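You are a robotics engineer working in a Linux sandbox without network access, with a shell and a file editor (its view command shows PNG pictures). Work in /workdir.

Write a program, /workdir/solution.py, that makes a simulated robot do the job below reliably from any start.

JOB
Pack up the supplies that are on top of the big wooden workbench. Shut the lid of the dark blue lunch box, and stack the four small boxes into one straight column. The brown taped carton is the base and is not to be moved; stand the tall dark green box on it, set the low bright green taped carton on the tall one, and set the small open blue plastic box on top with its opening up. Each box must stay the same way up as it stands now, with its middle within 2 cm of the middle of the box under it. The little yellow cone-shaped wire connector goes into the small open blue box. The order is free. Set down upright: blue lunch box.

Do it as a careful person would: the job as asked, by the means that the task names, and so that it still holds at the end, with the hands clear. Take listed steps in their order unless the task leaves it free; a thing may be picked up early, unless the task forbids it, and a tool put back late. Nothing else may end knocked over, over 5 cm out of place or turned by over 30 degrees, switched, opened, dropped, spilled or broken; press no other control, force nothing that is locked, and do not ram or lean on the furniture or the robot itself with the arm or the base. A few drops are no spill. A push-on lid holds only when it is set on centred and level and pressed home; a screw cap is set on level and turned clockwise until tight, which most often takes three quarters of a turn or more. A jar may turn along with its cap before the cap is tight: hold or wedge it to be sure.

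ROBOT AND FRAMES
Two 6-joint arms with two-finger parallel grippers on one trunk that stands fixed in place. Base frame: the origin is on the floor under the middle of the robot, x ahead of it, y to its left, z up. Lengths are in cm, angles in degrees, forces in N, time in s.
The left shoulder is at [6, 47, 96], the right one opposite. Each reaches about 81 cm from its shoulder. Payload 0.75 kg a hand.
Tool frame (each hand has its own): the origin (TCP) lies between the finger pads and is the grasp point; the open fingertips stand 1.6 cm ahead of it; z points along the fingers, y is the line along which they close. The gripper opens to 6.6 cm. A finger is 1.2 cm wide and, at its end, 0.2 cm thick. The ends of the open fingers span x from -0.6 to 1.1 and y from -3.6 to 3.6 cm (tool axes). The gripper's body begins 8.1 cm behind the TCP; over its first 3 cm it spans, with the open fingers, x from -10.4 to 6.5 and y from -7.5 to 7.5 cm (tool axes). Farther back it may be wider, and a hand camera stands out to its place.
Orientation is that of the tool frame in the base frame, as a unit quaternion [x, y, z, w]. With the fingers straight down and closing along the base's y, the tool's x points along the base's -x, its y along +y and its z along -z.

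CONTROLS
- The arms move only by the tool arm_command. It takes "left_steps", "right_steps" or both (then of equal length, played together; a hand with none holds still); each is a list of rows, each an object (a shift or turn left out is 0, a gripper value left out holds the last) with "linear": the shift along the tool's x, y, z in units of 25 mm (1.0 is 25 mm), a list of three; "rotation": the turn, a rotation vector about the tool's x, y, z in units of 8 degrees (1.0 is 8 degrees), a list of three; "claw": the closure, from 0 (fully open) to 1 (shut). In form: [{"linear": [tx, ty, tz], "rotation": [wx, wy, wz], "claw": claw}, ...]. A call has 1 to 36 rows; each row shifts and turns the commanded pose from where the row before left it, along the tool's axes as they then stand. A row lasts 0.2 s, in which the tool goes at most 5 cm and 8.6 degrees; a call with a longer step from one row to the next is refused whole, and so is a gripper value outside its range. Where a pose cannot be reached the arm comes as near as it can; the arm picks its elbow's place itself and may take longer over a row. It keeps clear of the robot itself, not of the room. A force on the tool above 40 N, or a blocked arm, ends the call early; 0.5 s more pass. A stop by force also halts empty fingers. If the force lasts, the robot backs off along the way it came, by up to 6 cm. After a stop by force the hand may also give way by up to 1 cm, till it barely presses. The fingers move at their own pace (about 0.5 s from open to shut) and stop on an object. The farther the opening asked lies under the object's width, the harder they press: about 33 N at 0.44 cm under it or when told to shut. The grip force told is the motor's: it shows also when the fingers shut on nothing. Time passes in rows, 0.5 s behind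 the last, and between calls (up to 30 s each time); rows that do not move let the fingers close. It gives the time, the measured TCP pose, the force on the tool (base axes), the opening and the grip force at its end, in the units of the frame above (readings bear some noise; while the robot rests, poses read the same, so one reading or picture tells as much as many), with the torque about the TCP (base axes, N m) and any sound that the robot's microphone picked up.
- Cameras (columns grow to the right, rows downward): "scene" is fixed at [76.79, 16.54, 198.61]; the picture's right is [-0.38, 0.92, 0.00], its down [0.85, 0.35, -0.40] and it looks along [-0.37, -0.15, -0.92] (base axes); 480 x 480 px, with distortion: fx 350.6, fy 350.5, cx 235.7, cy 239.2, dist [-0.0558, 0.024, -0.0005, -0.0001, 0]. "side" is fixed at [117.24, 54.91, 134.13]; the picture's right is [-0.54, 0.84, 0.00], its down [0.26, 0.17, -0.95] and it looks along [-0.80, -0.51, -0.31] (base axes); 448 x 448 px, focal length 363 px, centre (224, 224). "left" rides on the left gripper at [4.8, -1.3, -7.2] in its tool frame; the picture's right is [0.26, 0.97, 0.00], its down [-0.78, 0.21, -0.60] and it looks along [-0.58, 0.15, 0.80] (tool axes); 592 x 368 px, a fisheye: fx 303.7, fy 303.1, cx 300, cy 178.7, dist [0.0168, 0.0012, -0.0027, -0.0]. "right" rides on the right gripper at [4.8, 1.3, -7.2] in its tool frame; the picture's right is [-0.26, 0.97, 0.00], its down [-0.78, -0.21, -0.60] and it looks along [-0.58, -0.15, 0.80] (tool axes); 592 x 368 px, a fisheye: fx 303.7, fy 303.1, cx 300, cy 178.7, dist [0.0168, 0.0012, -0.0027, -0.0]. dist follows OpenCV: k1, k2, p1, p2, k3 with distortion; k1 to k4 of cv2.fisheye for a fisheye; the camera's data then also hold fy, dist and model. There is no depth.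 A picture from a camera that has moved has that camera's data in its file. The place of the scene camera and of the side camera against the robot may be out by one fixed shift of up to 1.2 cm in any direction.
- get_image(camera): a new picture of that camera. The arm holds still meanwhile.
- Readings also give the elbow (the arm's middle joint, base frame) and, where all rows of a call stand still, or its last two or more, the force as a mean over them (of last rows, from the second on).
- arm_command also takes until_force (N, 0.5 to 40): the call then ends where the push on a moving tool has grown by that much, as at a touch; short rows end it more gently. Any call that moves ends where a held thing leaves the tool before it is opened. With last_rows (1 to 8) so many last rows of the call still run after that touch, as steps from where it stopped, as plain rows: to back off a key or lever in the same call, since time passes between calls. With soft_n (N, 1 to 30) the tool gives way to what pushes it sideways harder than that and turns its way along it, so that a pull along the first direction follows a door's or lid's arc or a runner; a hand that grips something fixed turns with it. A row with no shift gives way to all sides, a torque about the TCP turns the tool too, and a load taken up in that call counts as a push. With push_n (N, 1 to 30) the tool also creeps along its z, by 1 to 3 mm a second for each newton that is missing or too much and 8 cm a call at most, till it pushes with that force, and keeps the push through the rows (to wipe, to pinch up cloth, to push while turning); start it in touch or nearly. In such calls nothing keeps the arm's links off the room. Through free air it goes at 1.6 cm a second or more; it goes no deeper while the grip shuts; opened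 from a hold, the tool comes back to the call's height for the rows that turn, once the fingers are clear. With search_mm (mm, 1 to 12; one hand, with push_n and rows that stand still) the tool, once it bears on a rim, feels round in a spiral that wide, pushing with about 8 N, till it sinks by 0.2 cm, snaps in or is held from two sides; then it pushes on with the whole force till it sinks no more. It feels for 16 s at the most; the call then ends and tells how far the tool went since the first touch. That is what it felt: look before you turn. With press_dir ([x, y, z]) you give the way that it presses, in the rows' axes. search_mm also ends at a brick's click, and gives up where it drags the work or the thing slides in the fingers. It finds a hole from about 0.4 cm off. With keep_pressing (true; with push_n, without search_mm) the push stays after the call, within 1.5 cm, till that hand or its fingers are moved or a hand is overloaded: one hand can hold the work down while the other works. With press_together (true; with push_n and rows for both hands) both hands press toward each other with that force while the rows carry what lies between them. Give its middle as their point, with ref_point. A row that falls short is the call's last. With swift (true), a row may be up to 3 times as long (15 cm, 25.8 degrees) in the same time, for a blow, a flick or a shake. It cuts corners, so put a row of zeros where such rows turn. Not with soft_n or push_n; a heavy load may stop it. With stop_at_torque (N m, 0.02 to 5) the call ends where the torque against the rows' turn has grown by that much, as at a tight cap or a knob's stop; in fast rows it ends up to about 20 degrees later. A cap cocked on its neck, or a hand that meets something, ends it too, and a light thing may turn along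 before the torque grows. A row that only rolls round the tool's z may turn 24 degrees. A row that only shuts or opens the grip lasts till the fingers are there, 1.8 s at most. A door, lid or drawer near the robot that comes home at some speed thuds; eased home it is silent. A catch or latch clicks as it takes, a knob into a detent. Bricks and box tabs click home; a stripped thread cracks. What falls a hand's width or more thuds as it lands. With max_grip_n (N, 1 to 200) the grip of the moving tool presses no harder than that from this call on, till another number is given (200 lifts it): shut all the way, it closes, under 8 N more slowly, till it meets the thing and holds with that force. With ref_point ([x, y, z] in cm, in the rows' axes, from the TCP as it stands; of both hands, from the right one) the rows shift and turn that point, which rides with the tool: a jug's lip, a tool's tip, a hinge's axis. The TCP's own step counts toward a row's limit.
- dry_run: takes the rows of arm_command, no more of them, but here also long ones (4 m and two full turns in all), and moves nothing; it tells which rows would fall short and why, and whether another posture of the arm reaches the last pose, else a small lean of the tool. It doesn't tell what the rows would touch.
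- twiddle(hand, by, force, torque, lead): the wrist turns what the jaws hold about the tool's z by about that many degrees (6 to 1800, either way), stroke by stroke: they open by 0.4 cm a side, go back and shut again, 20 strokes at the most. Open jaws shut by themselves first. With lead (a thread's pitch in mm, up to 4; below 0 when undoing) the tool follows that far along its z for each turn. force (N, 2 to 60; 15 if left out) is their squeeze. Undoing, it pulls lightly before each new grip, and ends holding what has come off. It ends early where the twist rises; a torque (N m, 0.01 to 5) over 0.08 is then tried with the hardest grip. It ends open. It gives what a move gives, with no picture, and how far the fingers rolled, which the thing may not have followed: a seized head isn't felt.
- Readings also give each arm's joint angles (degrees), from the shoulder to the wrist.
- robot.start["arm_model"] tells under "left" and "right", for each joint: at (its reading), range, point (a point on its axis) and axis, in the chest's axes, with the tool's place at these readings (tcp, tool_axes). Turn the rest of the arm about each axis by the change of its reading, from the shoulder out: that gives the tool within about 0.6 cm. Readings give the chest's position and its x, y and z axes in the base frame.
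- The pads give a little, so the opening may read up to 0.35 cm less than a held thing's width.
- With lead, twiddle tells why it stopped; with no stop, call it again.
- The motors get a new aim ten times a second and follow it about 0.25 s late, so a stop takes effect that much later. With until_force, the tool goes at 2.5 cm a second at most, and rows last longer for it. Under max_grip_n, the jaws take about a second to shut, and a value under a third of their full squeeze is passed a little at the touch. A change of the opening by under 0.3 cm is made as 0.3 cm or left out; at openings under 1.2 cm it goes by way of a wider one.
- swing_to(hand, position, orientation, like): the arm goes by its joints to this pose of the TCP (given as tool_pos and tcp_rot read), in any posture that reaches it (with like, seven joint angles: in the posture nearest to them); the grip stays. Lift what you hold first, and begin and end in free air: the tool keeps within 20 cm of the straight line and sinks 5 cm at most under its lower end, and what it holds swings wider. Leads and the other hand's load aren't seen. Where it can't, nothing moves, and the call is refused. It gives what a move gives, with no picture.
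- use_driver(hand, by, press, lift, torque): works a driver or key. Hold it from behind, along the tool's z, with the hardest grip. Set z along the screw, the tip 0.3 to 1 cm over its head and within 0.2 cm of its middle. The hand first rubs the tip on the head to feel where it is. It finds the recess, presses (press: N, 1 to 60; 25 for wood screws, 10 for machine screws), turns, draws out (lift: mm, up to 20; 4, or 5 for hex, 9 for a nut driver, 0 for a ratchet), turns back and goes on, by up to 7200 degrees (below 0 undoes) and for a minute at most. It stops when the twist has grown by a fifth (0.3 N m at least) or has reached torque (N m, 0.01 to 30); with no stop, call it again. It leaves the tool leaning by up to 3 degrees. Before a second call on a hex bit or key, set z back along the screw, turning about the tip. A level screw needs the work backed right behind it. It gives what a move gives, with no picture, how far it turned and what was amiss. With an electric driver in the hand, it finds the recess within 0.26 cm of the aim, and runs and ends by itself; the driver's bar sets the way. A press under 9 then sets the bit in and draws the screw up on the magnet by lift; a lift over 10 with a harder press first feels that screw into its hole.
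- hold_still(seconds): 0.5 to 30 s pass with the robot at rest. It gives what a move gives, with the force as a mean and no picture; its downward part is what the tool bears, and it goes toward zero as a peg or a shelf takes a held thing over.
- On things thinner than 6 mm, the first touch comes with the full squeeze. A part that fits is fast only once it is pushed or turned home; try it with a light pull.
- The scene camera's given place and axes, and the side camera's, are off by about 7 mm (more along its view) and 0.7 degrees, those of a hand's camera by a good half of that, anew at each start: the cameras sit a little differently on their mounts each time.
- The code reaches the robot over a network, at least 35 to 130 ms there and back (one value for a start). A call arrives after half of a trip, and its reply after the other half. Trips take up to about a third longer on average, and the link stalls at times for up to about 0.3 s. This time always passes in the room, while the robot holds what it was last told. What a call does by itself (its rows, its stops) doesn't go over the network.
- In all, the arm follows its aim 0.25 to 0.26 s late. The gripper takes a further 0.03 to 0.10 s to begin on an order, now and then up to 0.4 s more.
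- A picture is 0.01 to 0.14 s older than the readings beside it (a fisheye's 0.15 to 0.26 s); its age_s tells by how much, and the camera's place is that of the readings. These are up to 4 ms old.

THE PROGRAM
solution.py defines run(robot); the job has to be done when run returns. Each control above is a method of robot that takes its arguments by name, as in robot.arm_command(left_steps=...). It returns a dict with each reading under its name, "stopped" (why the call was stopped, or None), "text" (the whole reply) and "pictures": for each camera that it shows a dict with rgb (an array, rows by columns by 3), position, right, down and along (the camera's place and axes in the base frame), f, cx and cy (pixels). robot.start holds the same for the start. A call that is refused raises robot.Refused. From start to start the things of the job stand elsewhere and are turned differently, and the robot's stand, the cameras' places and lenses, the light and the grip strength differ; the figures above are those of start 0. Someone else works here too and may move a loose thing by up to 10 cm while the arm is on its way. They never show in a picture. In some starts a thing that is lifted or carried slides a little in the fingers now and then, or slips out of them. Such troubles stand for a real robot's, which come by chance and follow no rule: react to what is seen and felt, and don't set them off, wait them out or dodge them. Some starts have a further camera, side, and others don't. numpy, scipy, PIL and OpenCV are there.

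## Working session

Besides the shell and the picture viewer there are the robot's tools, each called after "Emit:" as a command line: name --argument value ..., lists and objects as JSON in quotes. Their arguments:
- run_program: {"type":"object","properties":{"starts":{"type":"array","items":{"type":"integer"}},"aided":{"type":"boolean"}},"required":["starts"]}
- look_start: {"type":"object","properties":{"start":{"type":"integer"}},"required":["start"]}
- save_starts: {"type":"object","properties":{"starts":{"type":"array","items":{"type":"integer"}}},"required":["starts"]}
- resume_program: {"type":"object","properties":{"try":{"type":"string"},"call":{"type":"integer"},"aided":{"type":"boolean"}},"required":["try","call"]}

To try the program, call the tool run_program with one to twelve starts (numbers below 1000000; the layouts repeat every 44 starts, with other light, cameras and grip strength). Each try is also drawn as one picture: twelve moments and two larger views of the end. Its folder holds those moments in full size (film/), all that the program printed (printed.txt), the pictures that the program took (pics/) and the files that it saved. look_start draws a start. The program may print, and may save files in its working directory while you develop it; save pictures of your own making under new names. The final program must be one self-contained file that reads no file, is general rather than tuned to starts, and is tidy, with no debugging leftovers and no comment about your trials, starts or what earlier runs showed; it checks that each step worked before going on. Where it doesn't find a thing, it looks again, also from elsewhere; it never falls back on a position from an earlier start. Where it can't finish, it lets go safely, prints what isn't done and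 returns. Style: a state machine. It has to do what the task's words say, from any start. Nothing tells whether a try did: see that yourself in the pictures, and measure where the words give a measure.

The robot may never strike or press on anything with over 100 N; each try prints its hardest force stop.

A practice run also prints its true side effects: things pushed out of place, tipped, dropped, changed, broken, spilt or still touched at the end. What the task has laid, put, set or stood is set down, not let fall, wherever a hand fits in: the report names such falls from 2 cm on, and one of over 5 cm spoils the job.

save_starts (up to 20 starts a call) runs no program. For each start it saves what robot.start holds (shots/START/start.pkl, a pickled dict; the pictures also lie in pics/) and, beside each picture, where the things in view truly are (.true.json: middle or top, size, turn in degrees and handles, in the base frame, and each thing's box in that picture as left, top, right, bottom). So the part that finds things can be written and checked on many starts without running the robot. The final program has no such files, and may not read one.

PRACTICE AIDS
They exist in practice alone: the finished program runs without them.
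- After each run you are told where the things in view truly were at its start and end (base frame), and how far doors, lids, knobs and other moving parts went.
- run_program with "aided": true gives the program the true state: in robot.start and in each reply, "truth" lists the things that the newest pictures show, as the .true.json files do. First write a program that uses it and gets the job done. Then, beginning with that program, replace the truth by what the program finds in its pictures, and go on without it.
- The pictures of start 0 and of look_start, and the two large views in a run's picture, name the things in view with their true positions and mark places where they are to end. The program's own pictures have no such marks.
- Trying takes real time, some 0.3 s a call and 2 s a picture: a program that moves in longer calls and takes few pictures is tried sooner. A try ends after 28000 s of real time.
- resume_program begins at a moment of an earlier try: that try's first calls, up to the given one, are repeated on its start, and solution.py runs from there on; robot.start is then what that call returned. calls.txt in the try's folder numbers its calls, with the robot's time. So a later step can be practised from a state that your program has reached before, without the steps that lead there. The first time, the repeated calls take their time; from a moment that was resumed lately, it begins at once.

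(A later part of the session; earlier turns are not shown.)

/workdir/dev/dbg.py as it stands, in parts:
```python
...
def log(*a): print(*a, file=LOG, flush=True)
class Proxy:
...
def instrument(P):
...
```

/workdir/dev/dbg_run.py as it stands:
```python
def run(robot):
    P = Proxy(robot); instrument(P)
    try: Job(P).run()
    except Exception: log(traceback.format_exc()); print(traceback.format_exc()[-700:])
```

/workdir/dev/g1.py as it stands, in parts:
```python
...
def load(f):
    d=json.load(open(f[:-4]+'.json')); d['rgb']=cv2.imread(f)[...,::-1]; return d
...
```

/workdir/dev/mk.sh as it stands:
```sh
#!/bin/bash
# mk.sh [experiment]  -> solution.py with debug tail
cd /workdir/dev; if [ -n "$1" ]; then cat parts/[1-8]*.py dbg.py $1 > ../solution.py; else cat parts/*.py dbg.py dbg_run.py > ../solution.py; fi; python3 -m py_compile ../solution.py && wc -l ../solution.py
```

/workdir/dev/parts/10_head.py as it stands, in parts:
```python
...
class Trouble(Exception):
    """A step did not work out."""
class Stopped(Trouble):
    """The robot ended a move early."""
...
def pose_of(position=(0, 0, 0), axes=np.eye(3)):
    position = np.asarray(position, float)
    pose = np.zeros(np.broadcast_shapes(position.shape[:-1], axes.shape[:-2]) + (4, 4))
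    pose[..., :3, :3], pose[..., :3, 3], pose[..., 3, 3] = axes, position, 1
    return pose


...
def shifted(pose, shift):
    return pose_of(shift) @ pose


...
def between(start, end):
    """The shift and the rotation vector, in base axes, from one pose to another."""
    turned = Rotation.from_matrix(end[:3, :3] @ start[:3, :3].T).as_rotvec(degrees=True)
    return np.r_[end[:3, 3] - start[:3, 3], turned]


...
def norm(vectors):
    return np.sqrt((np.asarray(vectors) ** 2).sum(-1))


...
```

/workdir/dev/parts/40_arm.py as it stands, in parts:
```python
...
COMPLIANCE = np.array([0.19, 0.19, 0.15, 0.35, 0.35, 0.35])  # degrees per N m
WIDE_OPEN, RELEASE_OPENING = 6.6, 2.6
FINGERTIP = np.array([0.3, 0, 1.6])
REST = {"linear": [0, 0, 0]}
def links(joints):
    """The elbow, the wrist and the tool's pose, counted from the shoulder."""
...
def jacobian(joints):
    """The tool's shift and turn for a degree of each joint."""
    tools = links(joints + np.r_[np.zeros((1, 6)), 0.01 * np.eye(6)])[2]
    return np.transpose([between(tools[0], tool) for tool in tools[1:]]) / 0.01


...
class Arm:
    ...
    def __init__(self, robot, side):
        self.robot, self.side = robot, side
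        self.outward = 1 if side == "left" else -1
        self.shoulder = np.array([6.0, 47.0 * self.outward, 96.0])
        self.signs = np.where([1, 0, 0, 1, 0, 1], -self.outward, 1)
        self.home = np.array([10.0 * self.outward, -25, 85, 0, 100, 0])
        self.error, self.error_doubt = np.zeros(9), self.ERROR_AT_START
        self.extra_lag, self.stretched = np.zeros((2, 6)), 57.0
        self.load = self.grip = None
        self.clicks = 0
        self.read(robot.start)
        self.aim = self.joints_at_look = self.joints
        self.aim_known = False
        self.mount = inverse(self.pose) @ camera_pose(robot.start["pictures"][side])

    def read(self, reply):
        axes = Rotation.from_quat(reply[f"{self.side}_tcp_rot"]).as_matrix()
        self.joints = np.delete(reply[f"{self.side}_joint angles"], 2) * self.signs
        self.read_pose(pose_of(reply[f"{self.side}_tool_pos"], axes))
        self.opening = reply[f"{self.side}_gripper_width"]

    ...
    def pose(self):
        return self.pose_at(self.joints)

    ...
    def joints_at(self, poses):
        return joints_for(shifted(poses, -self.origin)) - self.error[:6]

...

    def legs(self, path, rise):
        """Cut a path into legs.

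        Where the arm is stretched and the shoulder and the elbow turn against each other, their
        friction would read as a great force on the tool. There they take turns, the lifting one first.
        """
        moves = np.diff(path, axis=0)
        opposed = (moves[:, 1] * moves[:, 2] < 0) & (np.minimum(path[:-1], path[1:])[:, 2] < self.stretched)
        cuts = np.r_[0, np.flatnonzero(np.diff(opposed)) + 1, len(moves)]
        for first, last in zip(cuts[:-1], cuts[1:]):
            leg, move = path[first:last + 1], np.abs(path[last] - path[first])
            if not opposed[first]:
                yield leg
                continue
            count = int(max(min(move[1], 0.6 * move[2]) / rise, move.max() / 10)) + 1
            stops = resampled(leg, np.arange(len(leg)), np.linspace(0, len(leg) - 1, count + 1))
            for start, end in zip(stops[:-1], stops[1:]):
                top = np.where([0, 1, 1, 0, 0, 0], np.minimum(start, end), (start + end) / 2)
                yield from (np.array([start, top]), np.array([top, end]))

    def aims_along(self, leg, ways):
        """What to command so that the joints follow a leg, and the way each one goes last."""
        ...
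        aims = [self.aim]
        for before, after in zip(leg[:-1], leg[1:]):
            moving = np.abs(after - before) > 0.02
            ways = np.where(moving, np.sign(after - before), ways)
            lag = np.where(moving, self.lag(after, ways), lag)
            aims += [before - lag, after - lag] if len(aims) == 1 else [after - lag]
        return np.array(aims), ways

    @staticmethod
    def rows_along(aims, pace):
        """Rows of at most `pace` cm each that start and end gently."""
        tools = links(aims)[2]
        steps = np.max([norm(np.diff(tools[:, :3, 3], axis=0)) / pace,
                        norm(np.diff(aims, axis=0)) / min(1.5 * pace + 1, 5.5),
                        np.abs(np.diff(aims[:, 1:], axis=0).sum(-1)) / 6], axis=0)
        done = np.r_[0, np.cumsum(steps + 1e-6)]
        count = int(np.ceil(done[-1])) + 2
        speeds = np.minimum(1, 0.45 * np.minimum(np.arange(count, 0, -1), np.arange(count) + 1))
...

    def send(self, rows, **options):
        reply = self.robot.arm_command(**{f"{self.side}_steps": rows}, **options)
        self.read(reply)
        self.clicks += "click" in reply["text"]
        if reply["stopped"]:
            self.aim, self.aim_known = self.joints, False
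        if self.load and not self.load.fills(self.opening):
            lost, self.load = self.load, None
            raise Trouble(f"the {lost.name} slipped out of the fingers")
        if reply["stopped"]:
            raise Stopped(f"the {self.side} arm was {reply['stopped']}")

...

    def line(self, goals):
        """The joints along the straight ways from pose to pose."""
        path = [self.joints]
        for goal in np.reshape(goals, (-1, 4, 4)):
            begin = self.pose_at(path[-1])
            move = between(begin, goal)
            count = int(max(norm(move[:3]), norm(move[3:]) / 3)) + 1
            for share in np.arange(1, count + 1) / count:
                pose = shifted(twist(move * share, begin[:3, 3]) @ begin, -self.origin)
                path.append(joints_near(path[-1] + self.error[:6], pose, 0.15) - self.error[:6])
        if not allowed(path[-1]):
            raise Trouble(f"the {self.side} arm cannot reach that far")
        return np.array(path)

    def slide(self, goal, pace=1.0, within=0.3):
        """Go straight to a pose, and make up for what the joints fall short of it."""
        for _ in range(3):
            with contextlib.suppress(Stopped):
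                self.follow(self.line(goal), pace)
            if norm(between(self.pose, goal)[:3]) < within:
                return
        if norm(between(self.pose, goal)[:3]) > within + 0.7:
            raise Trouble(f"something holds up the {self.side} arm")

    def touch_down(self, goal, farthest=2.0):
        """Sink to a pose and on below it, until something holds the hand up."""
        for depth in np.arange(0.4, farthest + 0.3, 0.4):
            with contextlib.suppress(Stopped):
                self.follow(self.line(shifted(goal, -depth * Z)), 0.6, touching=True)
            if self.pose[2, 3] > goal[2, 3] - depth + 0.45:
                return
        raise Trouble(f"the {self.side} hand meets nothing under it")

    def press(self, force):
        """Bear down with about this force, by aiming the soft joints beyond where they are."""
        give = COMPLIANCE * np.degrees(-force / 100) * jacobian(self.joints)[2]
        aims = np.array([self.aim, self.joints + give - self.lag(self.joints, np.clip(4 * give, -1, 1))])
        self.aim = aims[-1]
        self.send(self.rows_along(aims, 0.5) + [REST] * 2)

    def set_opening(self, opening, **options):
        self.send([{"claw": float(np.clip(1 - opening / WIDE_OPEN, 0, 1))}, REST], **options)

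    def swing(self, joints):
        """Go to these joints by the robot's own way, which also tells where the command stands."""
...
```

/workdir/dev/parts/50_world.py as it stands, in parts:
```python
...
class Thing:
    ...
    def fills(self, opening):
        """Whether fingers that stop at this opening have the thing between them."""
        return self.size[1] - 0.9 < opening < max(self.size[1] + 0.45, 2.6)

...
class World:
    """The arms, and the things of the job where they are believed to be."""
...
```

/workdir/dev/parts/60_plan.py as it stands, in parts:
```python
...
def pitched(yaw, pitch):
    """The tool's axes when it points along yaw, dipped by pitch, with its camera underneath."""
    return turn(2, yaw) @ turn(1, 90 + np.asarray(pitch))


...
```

```bash
cd /workdir; grep -n "== left open\|== right open" runs/015_start7/log.txt; n=$(grep -n "== left open" runs/015_start7/log.txt | head -1 | cut -d: -f1); sed -n "$n,+62p" runs/015_start7/log.txt | cut -c1-240
```

```text
280:== left open blue box pitch 12 [-3.85  0.    2.  ] gate 4.6 (array([ 60.58,  -1.06, 118.5 ]), -42) bright green carton
322:== left open blue box pitch 12 [-3.85  0.    2.  ] gate 4.6 (array([ 60.58,  -1.06, 118.5 ]), -42) bright green carton
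351:== left open blue box pitch 12 [-3.85  0.    2.  ] gate 4.6 (array([ 60.58,  -1.06, 118.5 ]), -42) bright green carton
== left open blue box pitch 12 [-3.85  0.    2.  ] gate 4.6 (array([ 60.58,  -1.06, 118.5 ]), -42) bright green carton
  #116 t309 l 2 [ 31.31  52.11 122.1 ] q [-10 -24  84  -2 100   1] F [ 8 -1  6] w 6.6 0.0   
  #117 t313 l 18 [ 46.9   38.67 104.47] q [ 17 -10 113 -18  42  29] F [0 0 8] w 6.6 0.1   
    follow miss [-0.02  0.19 -0.23  0.48  0.29 -0.01] dq [0.15 0.15 0.19 0.29 0.05 0.14] moved [-27.6  13.9  28.5  16.3 -58.3 -28.4]
  #118 pic left
    fit [9.5 5.7 7. ] #118 f1.00 s1.00 o0.99 x1.2 pose [60.05 39.56 93.5 ] yaw0.0 lean0.0 cam [ 0.19 -0.04 -0.1   0.37  0.56 -0.58]
    sight left open blue box OK err [-0.92  0.38 -0.27  1.52  2.57 -2.25  1.58  0.34  0.19] rel [-12.05  -0.5   10.72] truth [59.1, 39.6, 93.5] yaw 0.0 tilt 0
  #119 t314 l 2 [ 46.89  38.67 104.42] q [ 17 -10 113 -18  42  29] F [0 0 6] w 6.6 0.0   
  #120 t321 l 28 [48.8  40.13 97.51] q [ 18   2 142  27 -45 -18] F [3 0 8] w 6.6 0.0   
    follow miss [-0.34 -0.41  0.14  0.31  2.07 -1.22] dq [-0.17 -1.94 -0.04 -0.29  4.03  1.31] moved [ -0.3  13.8  29.5 -44.9 -90.6  45.5]
  #121 pic left
    fit [9.5 5.7 7. ] #121 f1.00 s0.86 o0.93 x0.8 pose [60.06 39.56 93.5 ] yaw0.2 lean0.0 cam [-0.27 -0.22 -0.18 -0.3   0.51 -0.34]
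    sight left open blue box OK err [-1.06  0.4  -0.04  1.83  2.9  -2.81  1.48  0.29  0.27] rel [-10.1   -0.59   3.16] truth [59.1, 39.6, 93.5] yaw 0.0 tilt 0
  #122 t323 l 8 [50.43 40.48 97.11] q [ 16   5 140  26 -45 -17] F [-12   3   6] w 6.6 0.1   
    follow miss [-0.15 -0.27 -0.21 -0.14  2.16 -1.13] dq [ 0.28 -1.04 -0.17  0.7   3.55  0.02] moved [ 1.1  4.2 -2.7  0.6 -3.9 -1. ]
  #123 t325 l 6 [50.35 40.6  96.89] q [ 16   5 140  26 -46 -17] F [ 3 -1  9] w 6.6 0.0   
    follow miss [-0.22 -0.16 -0.43 -0.09  2.1  -0.7 ] dq [ 0.16 -0.67  0.06  0.22  2.8   0.12] moved [-0.2  1.   0.2 -0.6 -3.5 -0.1]
  #124 t327 l 6 [50.38 40.56 96.8 ] q [ 16   5 140  27 -46 -17] F [-9  3  5] w 6.6 0.1   
    follow miss [-0.19 -0.2  -0.52 -0.22  2.01 -0.5 ] dq [-0.05 -0.36 -0.02 -0.17  2.41  0.12] moved [-0.2  0.7 -0.1 -0.3 -2.9 -0.1]
  #125 pic left
    fit [9.5 5.7 7. ] #125 f1.00 s0.89 o0.98 x0.4 pose [60.06 39.56 93.5 ] yaw0.4 lean0.0 cam [ 0.03 -0.   -0.02  0.1  -0.02 -0.16]
    sight left open blue box OK err [-1.1   0.41 -0.06  1.96  2.92 -2.77  1.5   0.35  0.23] rel [-8.46 -0.17  2.41] truth [59.1, 39.6, 93.5] yaw 0.0 tilt 0
  #126 t329 l 6 [50.4  40.61 96.8 ] q [ 17   6 140  27 -47 -18] F [0 1 7] w 6.6 0.0   
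    follow miss [-0.12 -0.14 -0.54  0.92  1.65 -0.66] dq [ 0.04 -0.04 -0.02  0.06  1.76  1.03] moved [-0.3  0.3 -0.  -0.6 -2.5  0.2]
  #127 t330 l 5 [50.38 40.65 96.71] q [ 17   6 140  28 -47 -18] F [-2  1  5] w 6.6 0.0   
    follow miss [-0.13 -0.1  -0.62  0.13  1.67 -0.13] dq [-0.15  0.13 -0.02 -0.6   1.51  0.52] moved [-0.1  0.1  0.  -0.2 -1.8 -0.9]
  #128 t332 l 7 [50.37 40.62 98.49] q [ 17   4 140  28 -48 -17] F [ 2 -1 -7] w 6.6 0.1   
    follow miss [-0.1  -0.15  1.16 -0.7  -0.86 -0.23] dq [-0.15 -1.89 -0.04 -0.21  0.97  0.07] moved [ 0.1 -0.1  0.   0.5 -1.5 -0.5]
!!!! something holds up the left arm
===== RECOVER cpu 26
===== SURVEY cpu 26
  #129 t335 l 36 [ 52.37  38.88 106.63] q [ 10  -9 123  42  -1 -35] F [ 0 -5 -7] w 6.6 0.2   ["left hand out of reach, approached as far as the arm can: row 13 (row 13: the arm can't take that pose from this posture; short by 0.7 cm and 2.0
    follow miss [ 21.46 -14.11 -15.83  -6.58 -47.82 -17.38] dq [ -20.28   15.99   37.88  -42.02 -101.22   34.88] moved [ 27.  -28.7 -54.8  27.6 148.  -17.2]
  #130 pic scene
    survey lunch box (array([ 54.76, -38.54,  92.15]), 0) truth [54.1, -39.0, 92.2] yaw 90.0 tilt 0
    survey brown carton (array([60.29, -1.75, 93.  ]), 17) truth [59.4, -1.7, 93.0] yaw -163.0 tilt 0
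    survey tall dark green box (array([ 59.98,  -1.55, 103.5 ]), 17) truth [59.2, -1.8, 103.5] yaw 18.0 tilt 0
    survey bright green carton (array([ 60.58,  -1.06, 113.  ]), -42) truth [59.5, -1.5, 113.0] yaw -41.0 tilt 0
    survey open blue box (array([60.06, 39.56, 93.5 ]), 0) truth [59.1, 39.6, 93.5] yaw 0.0 tilt 0
    missing []
===== PLAN cpu 26
===== PICK cpu 26
== left open blue box pitch 12 [-3.85  0.    2.  ] gate 4.6 (array([ 60.58,  -1.06, 118.5 ]), -42) bright green carton
  #131 t337 l 2 [ 52.4   38.88 106.74] q [ 10  -9 123  42  -1 -35] F [ 2 -5 -6] w 6.6 0.0   
  #132 t338 l 36 [ 52.6   38.72 107.34] q [ 10  -9 122  44  -1 -37] F [-5 -2 -4] w 6.6 0.0   ["left hand out of reach, approached as far as the arm can: row 1 (row 1: the arm can't take that pose from this posture; short by 0.4 cm and 1.0 d
  #133 t339 l 8 [ 52.6   38.69 107.38] q [ 10  -9 122  44  -1 -37] F [-1 -2 -2] w 6.6 0.0   ["left hand out of reach, approached as far as the arm can: row 1 (row 1: the arm can't take that pose from this posture; short by 0.4 cm and 2.0 de
    follow miss [  5.77  -1.39   2.09  -8.7  -27.06 -11.43] dq [  6.84   1.99   8.81 -61.81 -41.92  66.92] moved [ -7.   -2.1  -9.5  60.2  41.9 -65.2]
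  #134 pic left
    fit [9.5 5.7 7. ] #134 f0.99 s0.09 o0.95 x0.7 pose [60.05 39.57 93.5 ] yaw0.2 lean0.0 cam [ 0.12 -0.07  0.22  0.19 -0.51  0.15]
    sight left open blue box FAIL err [-1.1   0.41 -0.06  1.96  2.92 -2.77  1.5   0.35  0.23] rel [-6.47 -2.   13.14] truth [59.1, 39.6, 93.5] yaw 0.0 tilt 0
  #135 t340 l 36 [ 52.62  38.49 107.41] q [ 11  -9 122  44  -1 -37] F [-3 -2 -3] w 6.6 0.2   ["left hand out of reach, approached as far as the arm can: row 2 (row 2: the arm can't take that pose from this posture; short by 0.5 cm and 2.0 d
  #136 t341 l 4 [ 52.63  38.49 107.45] q [ 11  -9 122  43  -1 -37] F [-2 -2 -2] w 6.6 0.1   ["left hand out of reach, approached as far as the arm can: row 1 (row 1: the arm can't take that pose from this posture; short by 0.6 cm and 2.0 de
    follow miss [  5.8   -1.58   2.15  -8.24 -27.2  -12.03] dq [  6.6    2.06   8.67 -61.24 -41.98  66.99] moved [ -6.8  -2.   -8.8  61.8  41.9 -66.9]
  #137 pic left
    fit [9.5 5.7 7. ] #137 f0.99 s0.09 o0.95 x0.6 pose [60.05 39.57 93.5 ] yaw0.2 lean0.0 cam [ 0.12 -0.06  0.24  0.11 -0.49  0.17]
    sight left open blue box FAIL err [-1.1   0.41 -0.06  1.96  2.92 -2.77  1.5   0.35  0.23] rel [-6.45 -2.19 13.2 ] truth [59.1, 39.6, 93.5] yaw 0.0 tilt 0
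!!!! the open blue box is not where it was
===== RECOVER cpu 27
===== SURVEY cpu 27
  #138 t342 l 36 [ 52.61  38.39 107.52] q [ 11  -9 122  43  -1 -37] F [-2 -1 -2] w 6.6 0.1   ["left hand out of reach, approached as far as the arm can: row 2 (row 2: the arm can't take that pose from this posture; short by 0.5 cm and 2.0 d
  #139 t343 l 8 [ 52.61  38.38 107.54] q [ 11  -9 122  42  -1 -36] F [ 6 -2 -1] w 6.6 0.1   ["left hand out of reach, approached as far as the arm can: row 1 (row 1: the arm can't take that pose from this posture; short by 1.5 cm and 3.0 de
    follow miss [ 21.7  -14.62 -14.93  -6.33 -48.92 -18.58] dq [ -20.79   15.88   36.83  -42.5  -101.11   36.2 ] moved [ 20.7 -15.9 -36.9  43.3 101.2 -37. ]
  #140 pic scene
```

```bash
cd /workdir/dev; cat > x5.py <<'EOF'
def run(robot):
    P = Proxy(robot); instrument(P)
    try:
        w = World(P); arm = w.arms[1]
        def sw(q):
            q = np.array(q, float)
            try: arm.swing(q); log('     dq', arm.joints - q)
            except robot.Refused as e: log('REFUSED', str(e)[:300])
        sw(arm.home); sw([33, 10, 70, 6, 48, -9]); sw([33, 24, 54, 6, 48, -9])
        sw([33, 35, 36, 6, 48, -9])
        for k in range(1, 5): sw([33, 35 - k * .8, 36 + k * 2.5, 6, 48, -9])
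        sw([33, 38, 30, 6, 48, -9]); sw([33, 32, 46, 6, 48, -9]); sw([33, 38, 30, 6, 48, -9]); sw([33, 10, 70, 6, 48, -9])
        sw([10, -9, 110, 42, 12, -35]); sw([10, -9, 112, 42, -12, -35]); sw([10, -9, 112, 20, -1, -15]);  sw([10, -9, 112, -20, 1, 15]); sw([10, -9, 112, 40, 0, -40]); sw([10, -9, 110, 42, 22, -35])
        sw([10, -9, 110, 42, 22.3, -35]); sw([10, -9, 110, 42, 23.3, -35])
        # low over the bench
        sw(arm.home)
        for z in (100, 96, 94, 93, 92.5):
            sw(arm.joints_at(pose_of((42, -30, z), pitched(20, 70))))
    except Exception: log(traceback.format_exc())
EOF
./mk.sh x5.py
```

```text
1843 ../solution.py
```

Emit:
run_program --starts '[0]' --aided true

```text
start 0: the program ran to its end; ended at 31 s after 26 calls; force stops 0; side effects: lunch box tipped; lunch box was pushed out of place; picture: runs/016_start0/film.png
truly, at the start (base frame, cm): lunch box lid middle [42.8, -39.0, 101.0], turned to 105.0 degrees (shut 0.0, open 105.0); screw box middle [49.0, -18.6, 97.5], turned 0.0 degrees; box of cabinet screws middle [64.9, -6.8, 93.0], turned -127.0 degrees; box of brads middle [66.4, 12.7, 92.0], turned 0.0 degrees; wall box middle [60.7, 43.8, 93.5], turned 0.0 degrees; wire connector middle [62.1, 24.6, 91.2], turned 125.0 degrees; lunch box middle [54.0, -39.0, 92.1], turned 90.0 degrees
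truly, at the end (base frame, cm): lunch box lid middle [56.9, -35.0, 93.6], turned to 105.0 degrees (shut 0.0, open 105.0); screw box middle [49.0, -18.5, 97.5], turned 2.0 degrees; box of cabinet screws middle [64.9, -6.8, 93.0], turned -127.0 degrees; box of brads middle [66.4, 12.7, 92.0], turned 0.0 degrees; wall box middle [60.7, 43.8, 93.5], turned 0.0 degrees; wire connector middle [62.1, 24.6, 91.2], turned 125.0 degrees; lunch box middle [68.9, -27.7, 96.2], turned 121.0 degrees; drilled drawer front middle [81.0, -22.0, 90.9], turned -90.0 degrees; hanging cleat middle [79.0, -55.0, 91.9], turned -92.0 degrees
truly, parts that move: lunch box lid turns from 0 (shut) to 105 (open) degrees: 105 at the start, 105 to 105 on the way, 105 at the end
```

```bash
cd /workdir; cut -c1-260 runs/016_start0/log.txt
```

```text
  #1 t1 r swing_to [ 31.57 -51.36 120.82] q [-10 -24  86   0 100   0] F [ 1  0 -6] w 6.61 0.1   
     dq [ 0.43  1.22  0.92 -0.15  0.34  0.12]
  #2 t3 r swing_to [ 52.37 -15.24 116.49] q [33 10 71  6 49 -9] F [-14  -9  -8] w 6.61 0.1   
     dq [-0.14  0.18  0.71 -0.21  0.9   0.17]
  #3 t4 r swing_to [ 58.1  -11.43 114.42] q [33 24 55  6 49 -9] F [-18 -12  -9] w 6.61 0.1   
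     dq [-0.01  0.26  0.81 -0.38  0.61  0.29]
  #4 t5 r swing_to [ 62.11  -8.67 116.03] q [33 35 37  6 48 -9] F [-24 -13 -11] w 6.61 0.0   
     dq [ 0.01  0.11  1.3   0.06  0.28 -0.07]
  #5 t6 r swing_to [ 62.05  -8.69 115.12] q [33 35 38  6 48 -9] F [8 6 8] w 6.61 0.1   
     dq [-0.    0.84  0.03  0.17  0.3  -0.16]
  #6 t7 r swing_to [ 61.94  -8.75 113.46] q [33 35 41  6 48 -9] F [13 10  8] w 6.61 0.0   
     dq [ 0.04  1.56 -0.25 -0.    0.24 -0.01]
  #7 t8 r swing_to [ 61.75  -8.87 111.67] q [33 35 43  6 48 -9] F [19 13  8] w 6.61 0.0   
     dq [ 0.01  2.32 -0.49  0.14  0.4  -0.19]
  #8 t8 r swing_to [ 61.47  -9.09 109.41] q [33 35 46  6 48 -9] F [29 17  8] w 6.61 0.0   
     dq [ 0.    2.86  0.43  0.12 -0.11 -0.19]
  #9 t9 r swing_to [ 63.1   -8.11 117.34] q [33 39 30  6 49 -9] F [-25 -16 -14] w 6.61 0.0   
     dq [-0.03  0.57  0.29 -0.09  0.76 -0.06]
  #10 t10 r swing_to [ 61.62  -9.   109.39] q [33 35 46  6 48 -9] F [27 18  7] w 6.61 0.1   
     dq [-0.    3.14 -0.31  0.09  0.05 -0.18]
  #11 t12 r swing_to [ 63.06  -8.1  117.33] q [33 38 31  6 49 -9] F [-25 -16 -13] w 6.61 0.1   
     dq [-0.02  0.42  0.59  0.03  0.62  0.  ]
  #12 t13 r swing_to [ 53.31 -14.52 115.12] q [33 13 70  6 48 -9] F [18 12  8] w 6.61 0.0   
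     dq [-0.13  2.64 -0.37  0.17  0.13 -0.39]
  #13 t15 r swing_to [ 54.6  -35.39 112.35] q [ 10  -7 110  42  13 -35] F [17  3  2] w 6.61 0.1   
     dq [ 0.08  2.04 -0.2   0.13  0.58 -0.33]
  #14 t16 r swing_to [ 56.64 -40.77 116.56] q [ 10  -7 112  44 -11 -37] F [16  1  1] w 6.61 0.2   
     dq [ 0.03  1.92 -0.15  1.81  0.83 -1.88]
  #15 t17 r swing_to [ 55.89 -38.4  114.  ] q [ 10  -7 112  24  -2 -19] F [16  2  0] w 6.61 0.0   
     dq [ 0.01  1.85  0.17  3.84 -0.46 -3.87]
  #16 t19 r swing_to [ 55.66 -38.29 113.28] q [ 10  -7 112  16   1 -21] F [15  3  1] w 6.61 0.0   
     dq [ -0.13   1.82   0.26  36.22  -0.29 -36.28]
  #17 t20 r swing_to [ 55.67 -38.31 113.4 ] q [ 10  -7 112  17   0 -17] F [ 9  1 -1] w 6.61 0.1   
     dq [ -0.14   1.77   0.24 -23.03   0.52  22.87]
  #18 t22 r swing_to [ 52.51 -33.89 109.68] q [ 10  -7 111  41  22 -35] F [ 0  2 -7] w 6.61 0.1   
     dq [-0.09  1.77  0.82 -0.68 -0.18  0.43]
  #19 t22 r swing_to [ 52.48 -33.8  109.76] q [ 10  -7 111  42  22 -35] F [ 4  1 -5] w 6.61 0.0   
     dq [-0.06  1.73  0.77 -0.27 -0.35 -0.09]
  #20 t23 r swing_to [ 52.25 -33.58 109.54] q [ 10  -7 111  42  23 -35] F [ 3  2 -6] w 6.61 0.2   
     dq [-0.03  1.77  0.7  -0.41 -0.2   0.25]
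  #21 t26 r swing_to [ 31.74 -51.38 120.93] q [-10 -24  86   0 100   0] F [ 2  0 -8] w 6.61 0.2   
     dq [ 0.07  1.24  0.79  0.36 -0.12 -0.3 ]
  #22 t27 r swing_to [ 41.97 -30.13 100.08] q [ 26  -4 108  -2  56   7] F [2 0 7] w 6.61 0.1   
     dq [-0.33 -0.03 -0.2   0.44  0.51 -0.27]
  #23 t28 r swing_to [ 41.96 -30.08  96.03] q [ 26  -1 113  -3  48   8] F [2 0 7] w 6.61 0.2   
     dq [-0.19  0.03 -0.18  0.32  0.49 -0.13]
  #24 t29 r swing_to [ 41.95 -30.05  94.07] q [ 26   0 116  -3  45   8] F [2 0 7] w 6.61 0.1   
     dq [-0.16 -0.02 -0.21  0.39  0.56 -0.29]
  #25 t30 r swing_to [ 41.94 -30.08  93.  ] q [ 26   1 117  -3  42   8] F [2 0 7] w 6.61 0.1   
     dq [-0.2  -0.01 -0.08  0.41  0.4  -0.34]
  #26 t31 r swing_to [ 41.96 -30.03  92.51] q [ 26   2 117  -3  42   8] F [1 1 7] w 6.61 0.0   
     dq [-0.14  0.05 -0.18  0.41  0.45 -0.3 ]
```

```bash
cd /workdir/dev; cp -r parts parts_v1; python3 - <<'EOF'
import re
p='parts/40_arm.py'; s=open(p).read()
a=s.index("    def legs(self, path, rise):"); b=s.index("    @staticmethod\n    def rows_along")
s=s[:a]+'''    def aims_along(self, path):
        """What to command so that the joints follow a path, and the way each one goes last."""
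        lag, ways = np.where([0, 1, 1, 0, 0, 0], self.lag(path[0], 0), path[0] - self.aim), np.zeros(6)
        aims = [self.aim]
        for before, after in zip(path[:-1], path[1:]):
            moving = np.abs(after - before) > 0.02
            ways = np.where(moving, np.sign(after - before), ways)
            lag = np.where(moving, self.lag(after, ways), lag)
            aims += [before - lag, after - lag] if len(aims) == 1 else [after - lag]
        return np.array(aims), ways

    def awkward(self, path):
        """Which steps of a path are better made by the joints than by rows.

        Rows fall short at the wrist's dead point. Where the arm is stretched and the shoulder and
        the elbow turn against each other, their friction reads as a great force and stops them.
        """
        moves, middles = np.diff(path, axis=0), (path[:-1] + path[1:]) / 2
        opposed = (moves[:, 1] * moves[:, 2] < 0) & (middles[:, 2] < self.stretched)
        return opposed | (np.abs(middles[:, 4]) < DEAD_ZONE)

'''+s[b:]
a=s.index("    def send(self, rows, **options):"); b=s.index("    def line(self, goals):")
s=s[:a]+'''    def heed(self, reply):
        """Take in the reply to a move, and raise what went wrong in it."""
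        self.read(reply)
        self.clicks += "click" in reply["text"]
        stopped = reply["stopped"] or "out of reach" in reply["text"] and "short of its aim"
        if stopped:
            self.aim, self.aim_known = self.joints, False
        if self.load and not self.load.fills(self.opening):
            lost, self.load = self.load, None
            lost.pose = lost.stood_under(self.pose @ self.grip)
            raise Trouble(f"the {lost.name} slipped out of the fingers")
        if stopped:
            raise Stopped(f"the {self.side} arm stopped: {stopped}")

    def send(self, rows, **options):
        for first in range(0, len(rows), 36):
            self.heed(self.robot.arm_command(**{f"{self.side}_steps": rows[first:first + 36]}, **options))

    def glide(self, aims, pace):
        self.aim = aims[-1]
        self.send(self.rows_along(aims, pace) + [REST])

    def swing(self, aim):
        """Go by the joints, which also settles where the command stands; whether it was done."""
        tool = shifted(links(aim)[2], self.shoulder)
        try:
            reply = self.robot.swing_to(
                hand=self.side, position=tool[:3, 3].tolist(),
                orientation=Rotation.from_matrix(tool[:3, :3]).as_quat().tolist(),
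                like=np.insert(aim * self.signs, 2, 0).tolist())
        except self.robot.Refused:
            return False
        self.aim, self.aim_known = aim, True
        self.heed(reply)
        return True

    def follow(self, path, pace, touching=False):
        """Go along a path of joints, and learn from where they come to rest."""
        if not self.aim_known:
            self.swing(self.joints - self.lag(self.joints, 0))
        aims, ways = self.aims_along(path)
        awkward = self.awkward(np.r_[path[:1], path])
        awkward[0] = awkward[1]
        cuts = np.r_[0, np.flatnonzero(np.diff(awkward)) + 1, len(awkward)]
        for first, last in zip(cuts[:-1], cuts[1:]):
            if not awkward[first]:
                self.glide(aims[first:last + 1], pace)
                continue
            for index in [*range(first + 1, last, max(int(pace), 1)), last]:
                if not self.swing(aims[index]):
                    self.glide(np.array([self.aim, aims[index]]), pace)
        if not touching:
            miss = (self.joints - path[-1]) * np.where([0, 0, 0, 1, 0, 1], not awkward[-1], 1)
            self.extra_lag += 0.6 * np.clip(miss, -0.8, 0.8) * [ways > 0, ways < 0]
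            self.aim_known &= np.abs(miss).max() < 2

    def persist(self, path_from_here, pace, touching=False):
        """Follow a path; after a stop, go on from there with more of the way made by the joints."""
        for tries_left in (2, 1, 0):
            try:
                return self.follow(path_from_here(), pace, touching)
            except Stopped:
                self.stretched = min(max(self.stretched, self.joints[2] + 6), 80)
                if not tries_left:
                    raise

'''+s[b:]
a=s.index("    def slide(self, goal")
s=s[:a]+'''    def slide(self, goal, pace=1.0, within=0.3):
        """Go straight to a pose, and make up for what the joints fall short of it."""
        for _ in range(3):
            self.persist(lambda: self.line(goal), pace)
            if norm(between(self.pose, goal)[:3]) < within:
                return
        if norm(between(self.pose, goal)[:3]) > within + 0.7:
            raise Trouble(f"something holds up the {self.side} arm")

    def touch_down(self, goal, farthest=2.0):
        """Sink to a pose and on below it, until something holds the hand up."""
        for depth in np.arange(0.4, farthest + 0.3, 0.4):
            self.persist(lambda: self.line(shifted(goal, -depth * Z)), 0.6, touching=True)
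            if self.pose[2, 3] > goal[2, 3] - depth + 0.45:
                return
        raise Trouble(f"the {self.side} hand meets nothing under it")

    def press(self, force):
        """Bear down with about this force, by aiming the soft joints beyond where they are."""
        give = COMPLIANCE * np.degrees(-force / 100) * jacobian(self.joints)[2]
        aim = self.joints + give - self.lag(self.joints, np.clip(4 * give, -1, 1))
        self.glide(np.array([self.aim, aim]), 0.5)

    def set_opening(self, opening, **options):
        self.send([{"claw": float(np.clip(1 - opening / WIDE_OPEN, 0, 1))}, REST], **options)


'''
s=s.replace("WIDE_OPEN, RELEASE_OPENING = 6.6, 2.6\n","DEAD_ZONE = 10.0  # of the wrist's bend, where its two rolling joints line up\nWIDE_OPEN, RELEASE_OPENING = 6.6, 2.6\n")
s=s.replace("self.extra_lag, self.stretched = np.zeros((2, 6)), 57.0","self.extra_lag, self.stretched = np.zeros((2, 6)), 62.0")
open(p,'w').write(s)
EOF
cat c3.py; cat c5.py; cat lay.py
```

```text
from vis import *
np.set_printoptions(linewidth=200,suppress=True,precision=2)
NAMES={'base':'box of cabinet screws','tall_box':'screw box','low_box':'box of brads','open_box':'wall box','connector':'wire connector'}
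def mkworld(s):
    class R: start=pickle.load(open(f'/workdir/shots/{s}/start.pkl','rb'))
    w=World(R); T=truth(s)
    for k,n in NAMES.items(): getattr(w,k).pose=tp(T[n])
    pv=T['lunch box lid']['pivot']; w.lunch_box.pose=pose_of((pv[0]+7.1,pv[1],92.15))
    for a in w.arms: a.joints=a.aim=a.home.copy()
    w.front=min(t.corners()[:,0].min() for t in w.standing())-.5
    return w
def desc(t):
    g=t.grasp; P=g.poses; q=t.arm.joints_at(t.start@P); s='%s%s p%2.0f u%.1f q%.0f'%(t.thing.name.split()[0][0].upper(),t.arm.side[0],np.degrees(np.arcsin(-P[2,2])),-P[0,3],q[2])
    if t.place is not None: s+='>%.0f'%t.arm.joints_at(t.place@P)[2]+('' if t.support else '@%s%+.0f'%(t.place[:2,3].round().astype(int),heading(t.place[:3,0])))
    return s
def simulate(w):
    out=[]
    try:
        for k in range(10):
            if len(w.column)==4: break
            p=Planner(w); t=p.next_transfer()
            if t.thing is w.connector:
                d,c=p.drop(t.arm,p.layout); out.append(desc(t)[:6]+' tip%.1f c%.1f'%(carry(d.poses,FINGERTIP[None])[0,2]+3.2,t.cost)); w.stowed=True
            else: out.append(desc(t)+(' c%.1f'%t.cost if t.support else '')); t.thing.pose=t.place
    except Trouble as e: out.append('!!! '+str(e))
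    if not w.stowed: out.append('NOT STOWED')
    return ' | '.join(out)
if __name__=='__main__':
  for s in (range(int(sys.argv[1]),int(sys.argv[2])) if len(sys.argv)==3 else map(int,sys.argv[1].split(','))):
    w=mkworld(s); t0=time.time(); lc=min(lid_arc(w,a)[1] for a in w.arms); w.set_lid(0)
    print('%2d'%s,'L%.1f'%lc,simulate(w),'%.0fs'%(time.time()-t0),flush=True)
from c3 import *
def rich(box,skews,backs,opening,rolls=(0,)):
    length,_,height=box.size
    pitch,back,depth,skew,roll=grid(np.r_[12:40:4,40:91:5],backs,(0.5,1.1,1.7),skews,rolls).T
    poses=pose_of(np.c_[-back,0*back,height/2-depth],pitched(skew,pitch)@turn(2,roll)); slope=np.radians(pitch)
    gates=1.8+np.minimum((length/2-back+1.8)/(np.cos(slope)+1e-6),(depth+1.8)/np.sin(slope))
    body=carry_balls(poses,hand_balls(WIDE_OPEN)[24:]); k=gaps(body,[(np.eye(4),box.size)])>1
    return Grasps(poses,gates,0.4*(back/3)**2+np.abs(skew)/20,opening)[k],np.c_[pitch,back,depth,skew,roll][k]
for s in map(int,sys.argv[1:]):
    w=mkworld(s); w.set_lid(0); w.stowed=True; b=w.low_box; out=[]
    ends=b.pose@pose_of(axes=turn(2,[0,180])); bl=w.obstacles(b,w.tall_box,w.open_box); a=w.arms[0]
    B=np.linspace(-3.6,3.6,7)
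    for sk,op,ro in (([0],6.6,[0]),([0],6.0,[0]),([0],6.0,[0,180]),([-10,0,10],6.6,[0]),([-20,-10,0,10,20],6.6,[0]),([-30,-20,-10,0,10,20],6.6,[0])):
        g,par=rich(b,sk,B,op,ro); c=(g.access(a,ends,bl)+g.costs).min(0); out.append('%.1f %s'%(c.min(),par[c.argmin()].round(1).tolist() if c.min()<99 else ''))
    print(s,'gap %.1f'%gaps(carry_balls(b.pose,b.balls()),[(w.base.pose,w.base.size)]),*out,sep=' | ')
from c3 import *
def laydraw(w,s,sc=4):
    im=np.full((45*sc+60,130*sc,3),255,np.uint8); P=lambda p:np.int32(np.c_[(65-p[:,1])*sc,(85-p[:,0])*sc])
    for t,col in zip([w.lunch_box]+w.boxes+[w.connector],[(0,0,120),(160,110,50),(0,70,0),(0,220,0),(60,120,255),(230,200,0)]):
        cv2.fillConvexPoly(im,cv2.convexHull(P(t.corners())),col)
    for x in(50,60,70): cv2.line(im,(0,(85-x)*sc),(20,(85-x)*sc),(0,0,0)); cv2.putText(im,str(x),(22,(85-x)*sc),0,.35,(0,0,0))
    for y in(-47,0,47): cv2.line(im,((65-y)*sc,45*sc+20),((65-y)*sc,45*sc+40),(255,0,0))
    cv2.putText(im,str(s),(5,15),0,.6,(0,0,0),2); cv2.rectangle(im,(0,0),(im.shape[1]-1,im.shape[0]-1),(0,0,0)); return im
if __name__=='__main__':
    cv2.imwrite('a.png',tile([laydraw(mkworld(int(s)),s) for s in sys.argv[1:]],3)[...,::-1])
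```

```bash
cd /workdir/dev; cat vis.py | head -30; (python3 c3.py 0 22 > p0.txt & python3 c3.py 22 44 > p1.txt; wait); cat p0.txt p1.txt
```

```text
import sys,glob,pickle,json,time
exec(''.join(open(f).read() for f in sorted(glob.glob('/workdir/dev/parts/[1-8]*.py'))))
from cam import truth,tile,pose,fk
SHAPES={'screw box':plain_box((8.5,6,15),Paint.DARK,Paint.DARK_SIDE,.2),'wall box':plain_box((9.5,5.7,7),Paint.BLUE,Paint.BLUE,.25,.27),
 'box of brads':taped_carton((9,5,4),Paint.GREEN,Paint.GREEN_SIDE,2.45,1.83),'box of cabinet screws':taped_carton((11,7,6),Paint.BROWN,Paint.BROWN_SIDE,2.42,2.75)}
def tp(t): return pose_of(t['centre'],turn(2,t['yaw']))
def drawfit(im,f,sc=1,off=(0,0),col=(255,0,255)):
    rel=f.relative(f.state); eye=inverse(rel)[:3,3]
    for e in f.shape.edges:
        m,h=e.middle,e.half
        if max((eye-m)@a for a in e.faces)>0:
            uv=f.view.pixels(carry(rel,m+np.linspace(-1,1,9)[:,None]*h))
            if np.abs(uv).max()<3000: cv2.polylines(im,[(((uv-off+.5)*sc-.5)*8).astype(np.int32)],False,col,1,cv2.LINE_AA,3)
def crop(f,size=300,text=''):
    uv=f.view.pixels(carry(f.relative(f.state),f.shape.points)); H,W=f.view.rgb.shape[:2]; uv=np.clip(uv,0,[W,H])
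    lo,hi=uv.min(0),uv.max(0); h=int((hi-lo).max()*.62+5); c=((lo+hi)/2).astype(int)
    im=cv2.copyMakeBorder(f.view.rgb.astype(np.uint8),400,400,400,400,0)[c[1]-h+400:c[1]+h+400,c[0]-h+400:c[0]+h+400]
    im=cv2.resize(im,(size,size),interpolation=cv2.INTER_CUBIC); drawfit(im,f,size/(2*h),c-h)
    cv2.putText(im,text,(3,14),0,0.45,(255,255,255),3);cv2.putText(im,text,(3,14),0,0.45,(200,0,0),1); return im
def finger_mask(view,tool,w):
    for s in(-1,1):
        P=np.array([(.2+sx*(.5+.33*d),s*(w/2+o),1.6-d) for d in np.linspace(0,7.5,16) for sx in(-1,1) for o in(.13*d,.15+min(.42*d,3))])
        uv=view.pixels(carry(inverse(view.pose)@tool,P)).reshape(-1,4,2)
        for a,b in zip(uv[:-1],uv[1:]): cv2.fillConvexPoly(view.open,cv2.convexHull(np.r_[a,b].astype(np.int32)),0)
    view.open=cv2.erode(view.open,np.ones((15,15)))
 0 L0.1 Wl p70 tip1.7 c4.9 | Tr p12 u0.0 q114>60 c0.0 | Bl p32 u0.0 q57>63@[50  0]+0 | Br p28 u3.6 q71>51 c3.7 | Ol p24 u0.0 q116>92@[47  9]-90 | Or p12 u3.9 q70>57 c1.4 7s
 1 L0.1 Tr p12 u0.0 q58>79 c0.3 | Bl p28 u2.4 q120>61 c3.0 | Wl p40 tip1.7 c5.1 | Ol p24 u1.3 q120>63 c0.3 2s
 2 L0.1 Ol p40 u0.0 q94>123@[48 42]-45 | Wl p70 tip1.7 c4.3 | Tr p16 u0.0 q90>64 c0.4 | Bl p32 u0.0 q81>61 c1.6 | Ol p24 u1.3 q131>62 c0.1 19s
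 3 L0.1 Wl p90 tip1.7 c4.0 | Tr p12 u0.0 q81>71 c0.0 | Bl p28 u2.4 q79>44 c4.0 | Ol p12 u3.9 q126>57 c1.4 1s
 4 L0.1 Wl p40 tip3.2 c9.7 | Tr p24 u0.0 q58>92 c0.1 | Bl p32 u0.0 q60>64@[51  6]+15 | Br p28 u0.0 q54>78 c1.4 | Ol p28 u0.0 q94>65@[51  6]+15 | Or p24 u1.3 q60>75 c0.1 19s
 5 L0.2 Ol p40 u0.0 q90>107@[57 36]+15 | Wl p70 tip1.7 c4.3 | Tr p12 u1.1 q63>53 c1.2 | !!! no arm can take the bright green carton to the column 14s
 6 L0.2 Wl p70 tip1.7 c4.6 | Tr p20 u0.0 q125>73 c0.0 | Br p28 u1.2 q48>56 c2.1 | Ol p28 u0.0 q111>78@[47  0]-90 | Or p24 u1.3 q82>61 c0.4 6s
 7 L0.1 Wl p70 tip1.7 c4.6 | Tr p12 u0.0 q93>62 c0.0 | Bl p28 u3.6 q112>46 c4.6 | Ol p12 u3.9 q130>53 c1.8 1s
 8 L0.0 Wl p40 tip2.2 c7.2 | Tr p16 u0.0 q106>67 c0.3 | Bl p28 u1.2 q92>57 c1.9 | Ol p12 u1.3 q111>62 c0.5 14s
 9 L0.1 Ol p24 u0.0 q98>122@[53 39]-45 | Wl p70 tip1.7 c4.2 | Tr p12 u1.1 q88>56 c0.6 | Bl p28 u3.6 q107>43 c5.4 | Ol p12 u3.9 q129>50 c2.1 11s
10 L0.2 Ol p40 u0.0 q83>97@[62 45]-30 | Wl p90 tip1.7 c4.9 | Tr p12 u1.1 q89>54 c1.0 | Bl p28 u3.6 q94>47 c4.4 | Ol p12 u3.9 q115>54 c1.6 5s
11 L0.2 Wl p90 tip1.7 c3.7 | Tr p12 u2.2 q90>49 c1.7 | Bl p32 u2.4 q93>58 c3.4 | Ol p24 u1.3 q124>62 c0.3 3s
12 L0.2 Wl p80 tip2.2 c6.0 | Tr p12 u1.1 q53>60 c1.0 | Bl p28 u3.6 q106>46 c4.7 | Ol p12 u3.9 q119>53 c1.8 1s
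13 L0.0 Wl p90 tip1.7 c4.3 | Tr p12 u1.1 q76>59 c0.5 | Bl p32 u2.4 q88>53 c4.2 | Ol p12 u1.3 q119>59 c0.6 3s
14 L0.1 Wl p70 tip1.7 c4.6 | Tr p12 u0.0 q75>58 c0.1 | Bl p32 u0.0 q100>88@[46  6]-90 | Br p28 u3.6 q74>46 c4.2 | Ol p28 u0.0 q121>89@[46  6]-90 | Or p12 u3.9 q80>53 c1.8 6s
15 L0.2 Wl p40 tip1.7 c4.5 | Tr p28 u0.0 q86>67 c0.0 | Bl p32 u0.0 q66>89@[46  6]-90 | Br p28 u1.2 q69>59 c1.4 | Ol p40 u0.0 q127>65@[46 -3]-90 | Or p16 u1.3 q90>59 c0.5 10s
16 L0.2 Wl p40 tip1.7 c4.7 | Tr p12 u0.0 q115>57 c0.1 | Bl p28 u1.2 q54>56@[56  6]+15 | Br p28 u3.6 q56>42 c5.2 | Ol p24 u1.3 q127>57@[56  6]+15 | Or p12 u3.9 q64>50 c2.2 4s
17 L0.2 Tr p12 u0.0 q99>65 c0.1 | Bl p60 u2.4 q82>59@[49  3]-90 | Wl p70 tip1.7 c4.9 | Br p28 u1.2 q67>52 c2.1 | Ol p24 u0.0 q114>62@[52  0]+0 | Or p12 u2.6 q71>62 c0.7 12s
18 L0.0 Wl p80 tip1.7 c4.3 | Tl p12 u0.0 q74>65 c0.1 | Bl p80 u2.4 q53>104@[49 42]-45 | Bl p28 u0.0 q128>57 c1.7 | Ol p16 u1.3 q130>62 c0.4 3s
19 L0.2 Wl p60 tip3.2 c10.2 | Tr p12 u0.0 q114>62 c0.1 | Br p28 u3.6 q40>54 c5.5 | Ol p28 u0.0 q90>74@[48  0]-90 | Or p12 u3.9 q86>59 c1.2 19s
20 L0.1 Wl p70 tip1.7 c5.3 | Bl p60 u1.2 q47>86@[57 24]+0 | Tr p12 u0.0 q69>67 c0.0 | Bl p28 u0.0 q106>58 c1.8 | Ol p16 u1.3 q121>62 c0.3 9s
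21 L0.2 Wl p50 tip1.7 c9.6 | Tr p20 u0.0 q83>75 c0.0 | Br p28 u1.2 q57>59 c1.5 | Ol p24 u0.0 q113>61@[52  0]+0 | Or p16 u1.3 q66>60 c0.4 15s
22 L0.2 Wl p40 tip2.2 c5.9 | Tr p12 u0.0 q61>61 c0.5 | Bl p32 u0.0 q90>59@[54 12]+30 | Br p28 u3.6 q50>47 c4.5 | Ol p24 u0.0 q108>69@[54  9]+15 | Or p12 u3.9 q55>54 c1.8 4s
23 L0.2 Ol p40 u0.0 q64>65@[51 18]+45 | Wl p90 tip2.2 c4.9 | Tr p12 u0.0 q111>60 c0.1 | Br p28 u3.6 q35>48 c7.1 | Or p12 u3.9 q54>55 c1.8 15s
24 L0.1 Wl p90 tip1.7 c3.6 | Tr p24 u0.0 q80>66 c0.0 | Bl p28 u3.6 q108>68 c7.2 | Ol p32 u0.0 q133>61 c0.8 23s
25 L0.1 Wl p70 tip1.7 c4.3 | Tr p12 u0.0 q60>62 c0.0 | Bl p32 u0.0 q108>62 c1.7 | Ol p32 u1.3 q138>58 c1.0 1s
26 L0.1 Wl p80 tip1.7 c4.3 | Tr p12 u0.0 q70>58 c0.6 | Bl p28 u3.6 q85>39 c6.6 | Ol p12 u3.9 q124>48 c2.7 1s
27 L0.1 Tr p12 u0.0 q102>86 c0.0 | Bl p28 u0.0 q98>58 c1.9 | Wl p40 tip1.7 c4.6 | Ol p20 u1.3 q136>61 c1.0 2s
28 L0.1 Wl p90 tip1.7 c3.5 | Bl p60 u-2.4 q41>74@[54 18]+0 | Tr p12 u0.0 q108>67 c0.2 | Bl p28 u0.0 q102>58 c1.7 | Ol p20 u1.3 q129>62 c0.4 10s
29 L0.1 Wl p70 tip1.7 c4.3 | Bl p70 u-3.6 q53>88@[51 30]+0 | Tr p12 u3.4 q61>51 c2.5 | Bl p32 u0.0 q124>61 c1.6 | Ol p36 u1.3 q134>64 c0.9 11s
30 L0.1 Wl p90 tip1.7 c3.5 | Tr p12 u2.2 q73>47 c2.4 | Bl p28 u3.6 q113>50 c4.1 | Ol p50 u0.0 q124>73@[48  6]-90 | Ol p12 u3.9 q95>56 c1.4 3s
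31 L0.2 Wl p70 tip1.7 c4.2 | Tr p12 u0.0 q112>62 c0.1 | Bl p32 u0.0 q70>62@[52  6]+15 | Br p28 u1.2 q56>59 c1.9 | Ol p28 u0.0 q120>73@[52  9]+15 | Or p16 u2.6 q54>63 c0.7 6s
32 L0.2 Wl p80 tip1.7 c4.3 | Tr p16 u0.0 q90>61 c0.3 | Bl p36 u0.0 q112>66@[50  6]+15 | Br p28 u0.0 q58>61 c1.6 | Ol p28 u0.0 q114>68@[50  6]+15 | Or p24 u1.3 q64>62 c0.2 7s
33 L0.1 Tr p12 u0.0 q89>65 c0.4 | Bl p28 u3.6 q98>43 c5.3 | Wl p40 tip1.7 c4.9 | Ol p12 u3.9 q133>51 c2.1 3s
34 L0.1 Wl p90 tip1.7 c4.3 | Tr p16 u0.0 q83>62@[52  0]+90 | Tl p12 u0.0 q64>57 c0.7 | Bl p28 u3.6 q108>41 c5.5 | Ol p12 u3.9 q129>49 c2.4 2s
35 L0.2 Ol p50 u0.0 q74>70@[49 18]+45 | Tr p12 u0.0 q79>62 c0.2 | Br p28 u1.2 q58>50 c2.3 | Wl p50 tip1.7 c5.5 | Or p12 u2.6 q54>61 c1.0 18s
36 L0.1 Wl p90 tip2.2 c4.8 | Tr p12 u0.0 q72>63 c0.3 | !!! no arm can take the bright green carton to the column 12s
37 L0.2 Wl p70 tip4.2 c11.7 | Tr p12 u0.0 q81>60 c0.1 | Bl p32 u1.2 q76>50@[57  6]+15 | Br p28 u3.6 q52>46 c4.5 | Ol p24 u1.3 q97>54@[57  6]+15 | Or p12 u3.9 q61>53 c1.8 7s
38 L0.1 Wl p90 tip2.2 c6.2 | Tl p12 u1.1 q51>61 c0.7 | Bl p28 u0.0 q105>60 c1.6 | Ol p24 u1.3 q106>62 c0.3 1s
39 L0.2 Wl p70 tip1.7 c4.3 | Tr p12 u0.0 q86>87 c0.0 | Bl p28 u1.2 q53>59@[50  3]+15 | Br p32 u0.0 q66>59 c1.2 | Ol p32 u0.0 q126>66@[50  6]+15 | Or p24 u1.3 q64>64 c0.1 10s
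40 L0.2 Wl p90 tip1.7 c3.9 | Tr p24 u0.0 q75>64 c0.0 | Bl p32 u1.2 q69>52@[55  0]+0 | Br p28 u1.2 q55>50 c2.0 | Ol p24 u0.0 q115>57@[55  6]+15 | Or p12 u2.6 q61>61 c0.8 5s
41 L0.2 Tr p12 u1.1 q53>53@[57  0]+0 | Ol p28 u0.0 q115>116@[57 39]+15 | Wl p40 tip1.7 c5.0 | Tl p12 u1.1 q53>82 c0.7 | !!! no arm can take the bright green carton to the column 18s
42 L0.1 Wl p60 tip1.7 c4.9 | Tr p12 u0.0 q66>66@[50  0]+0 | Tl p12 u0.0 q66>60 c0.3 | Bl p28 u1.2 q111>54 c2.0 | Ol p20 u2.6 q136>58 c1.1 3s
43 L0.0 Wl p90 tip1.7 c4.2 | Tr p12 u1.1 q53>72 c1.0 | Bl p28 u1.2 q88>54 c2.0 | Ol p12 u1.3 q124>59 c0.6 1s
```

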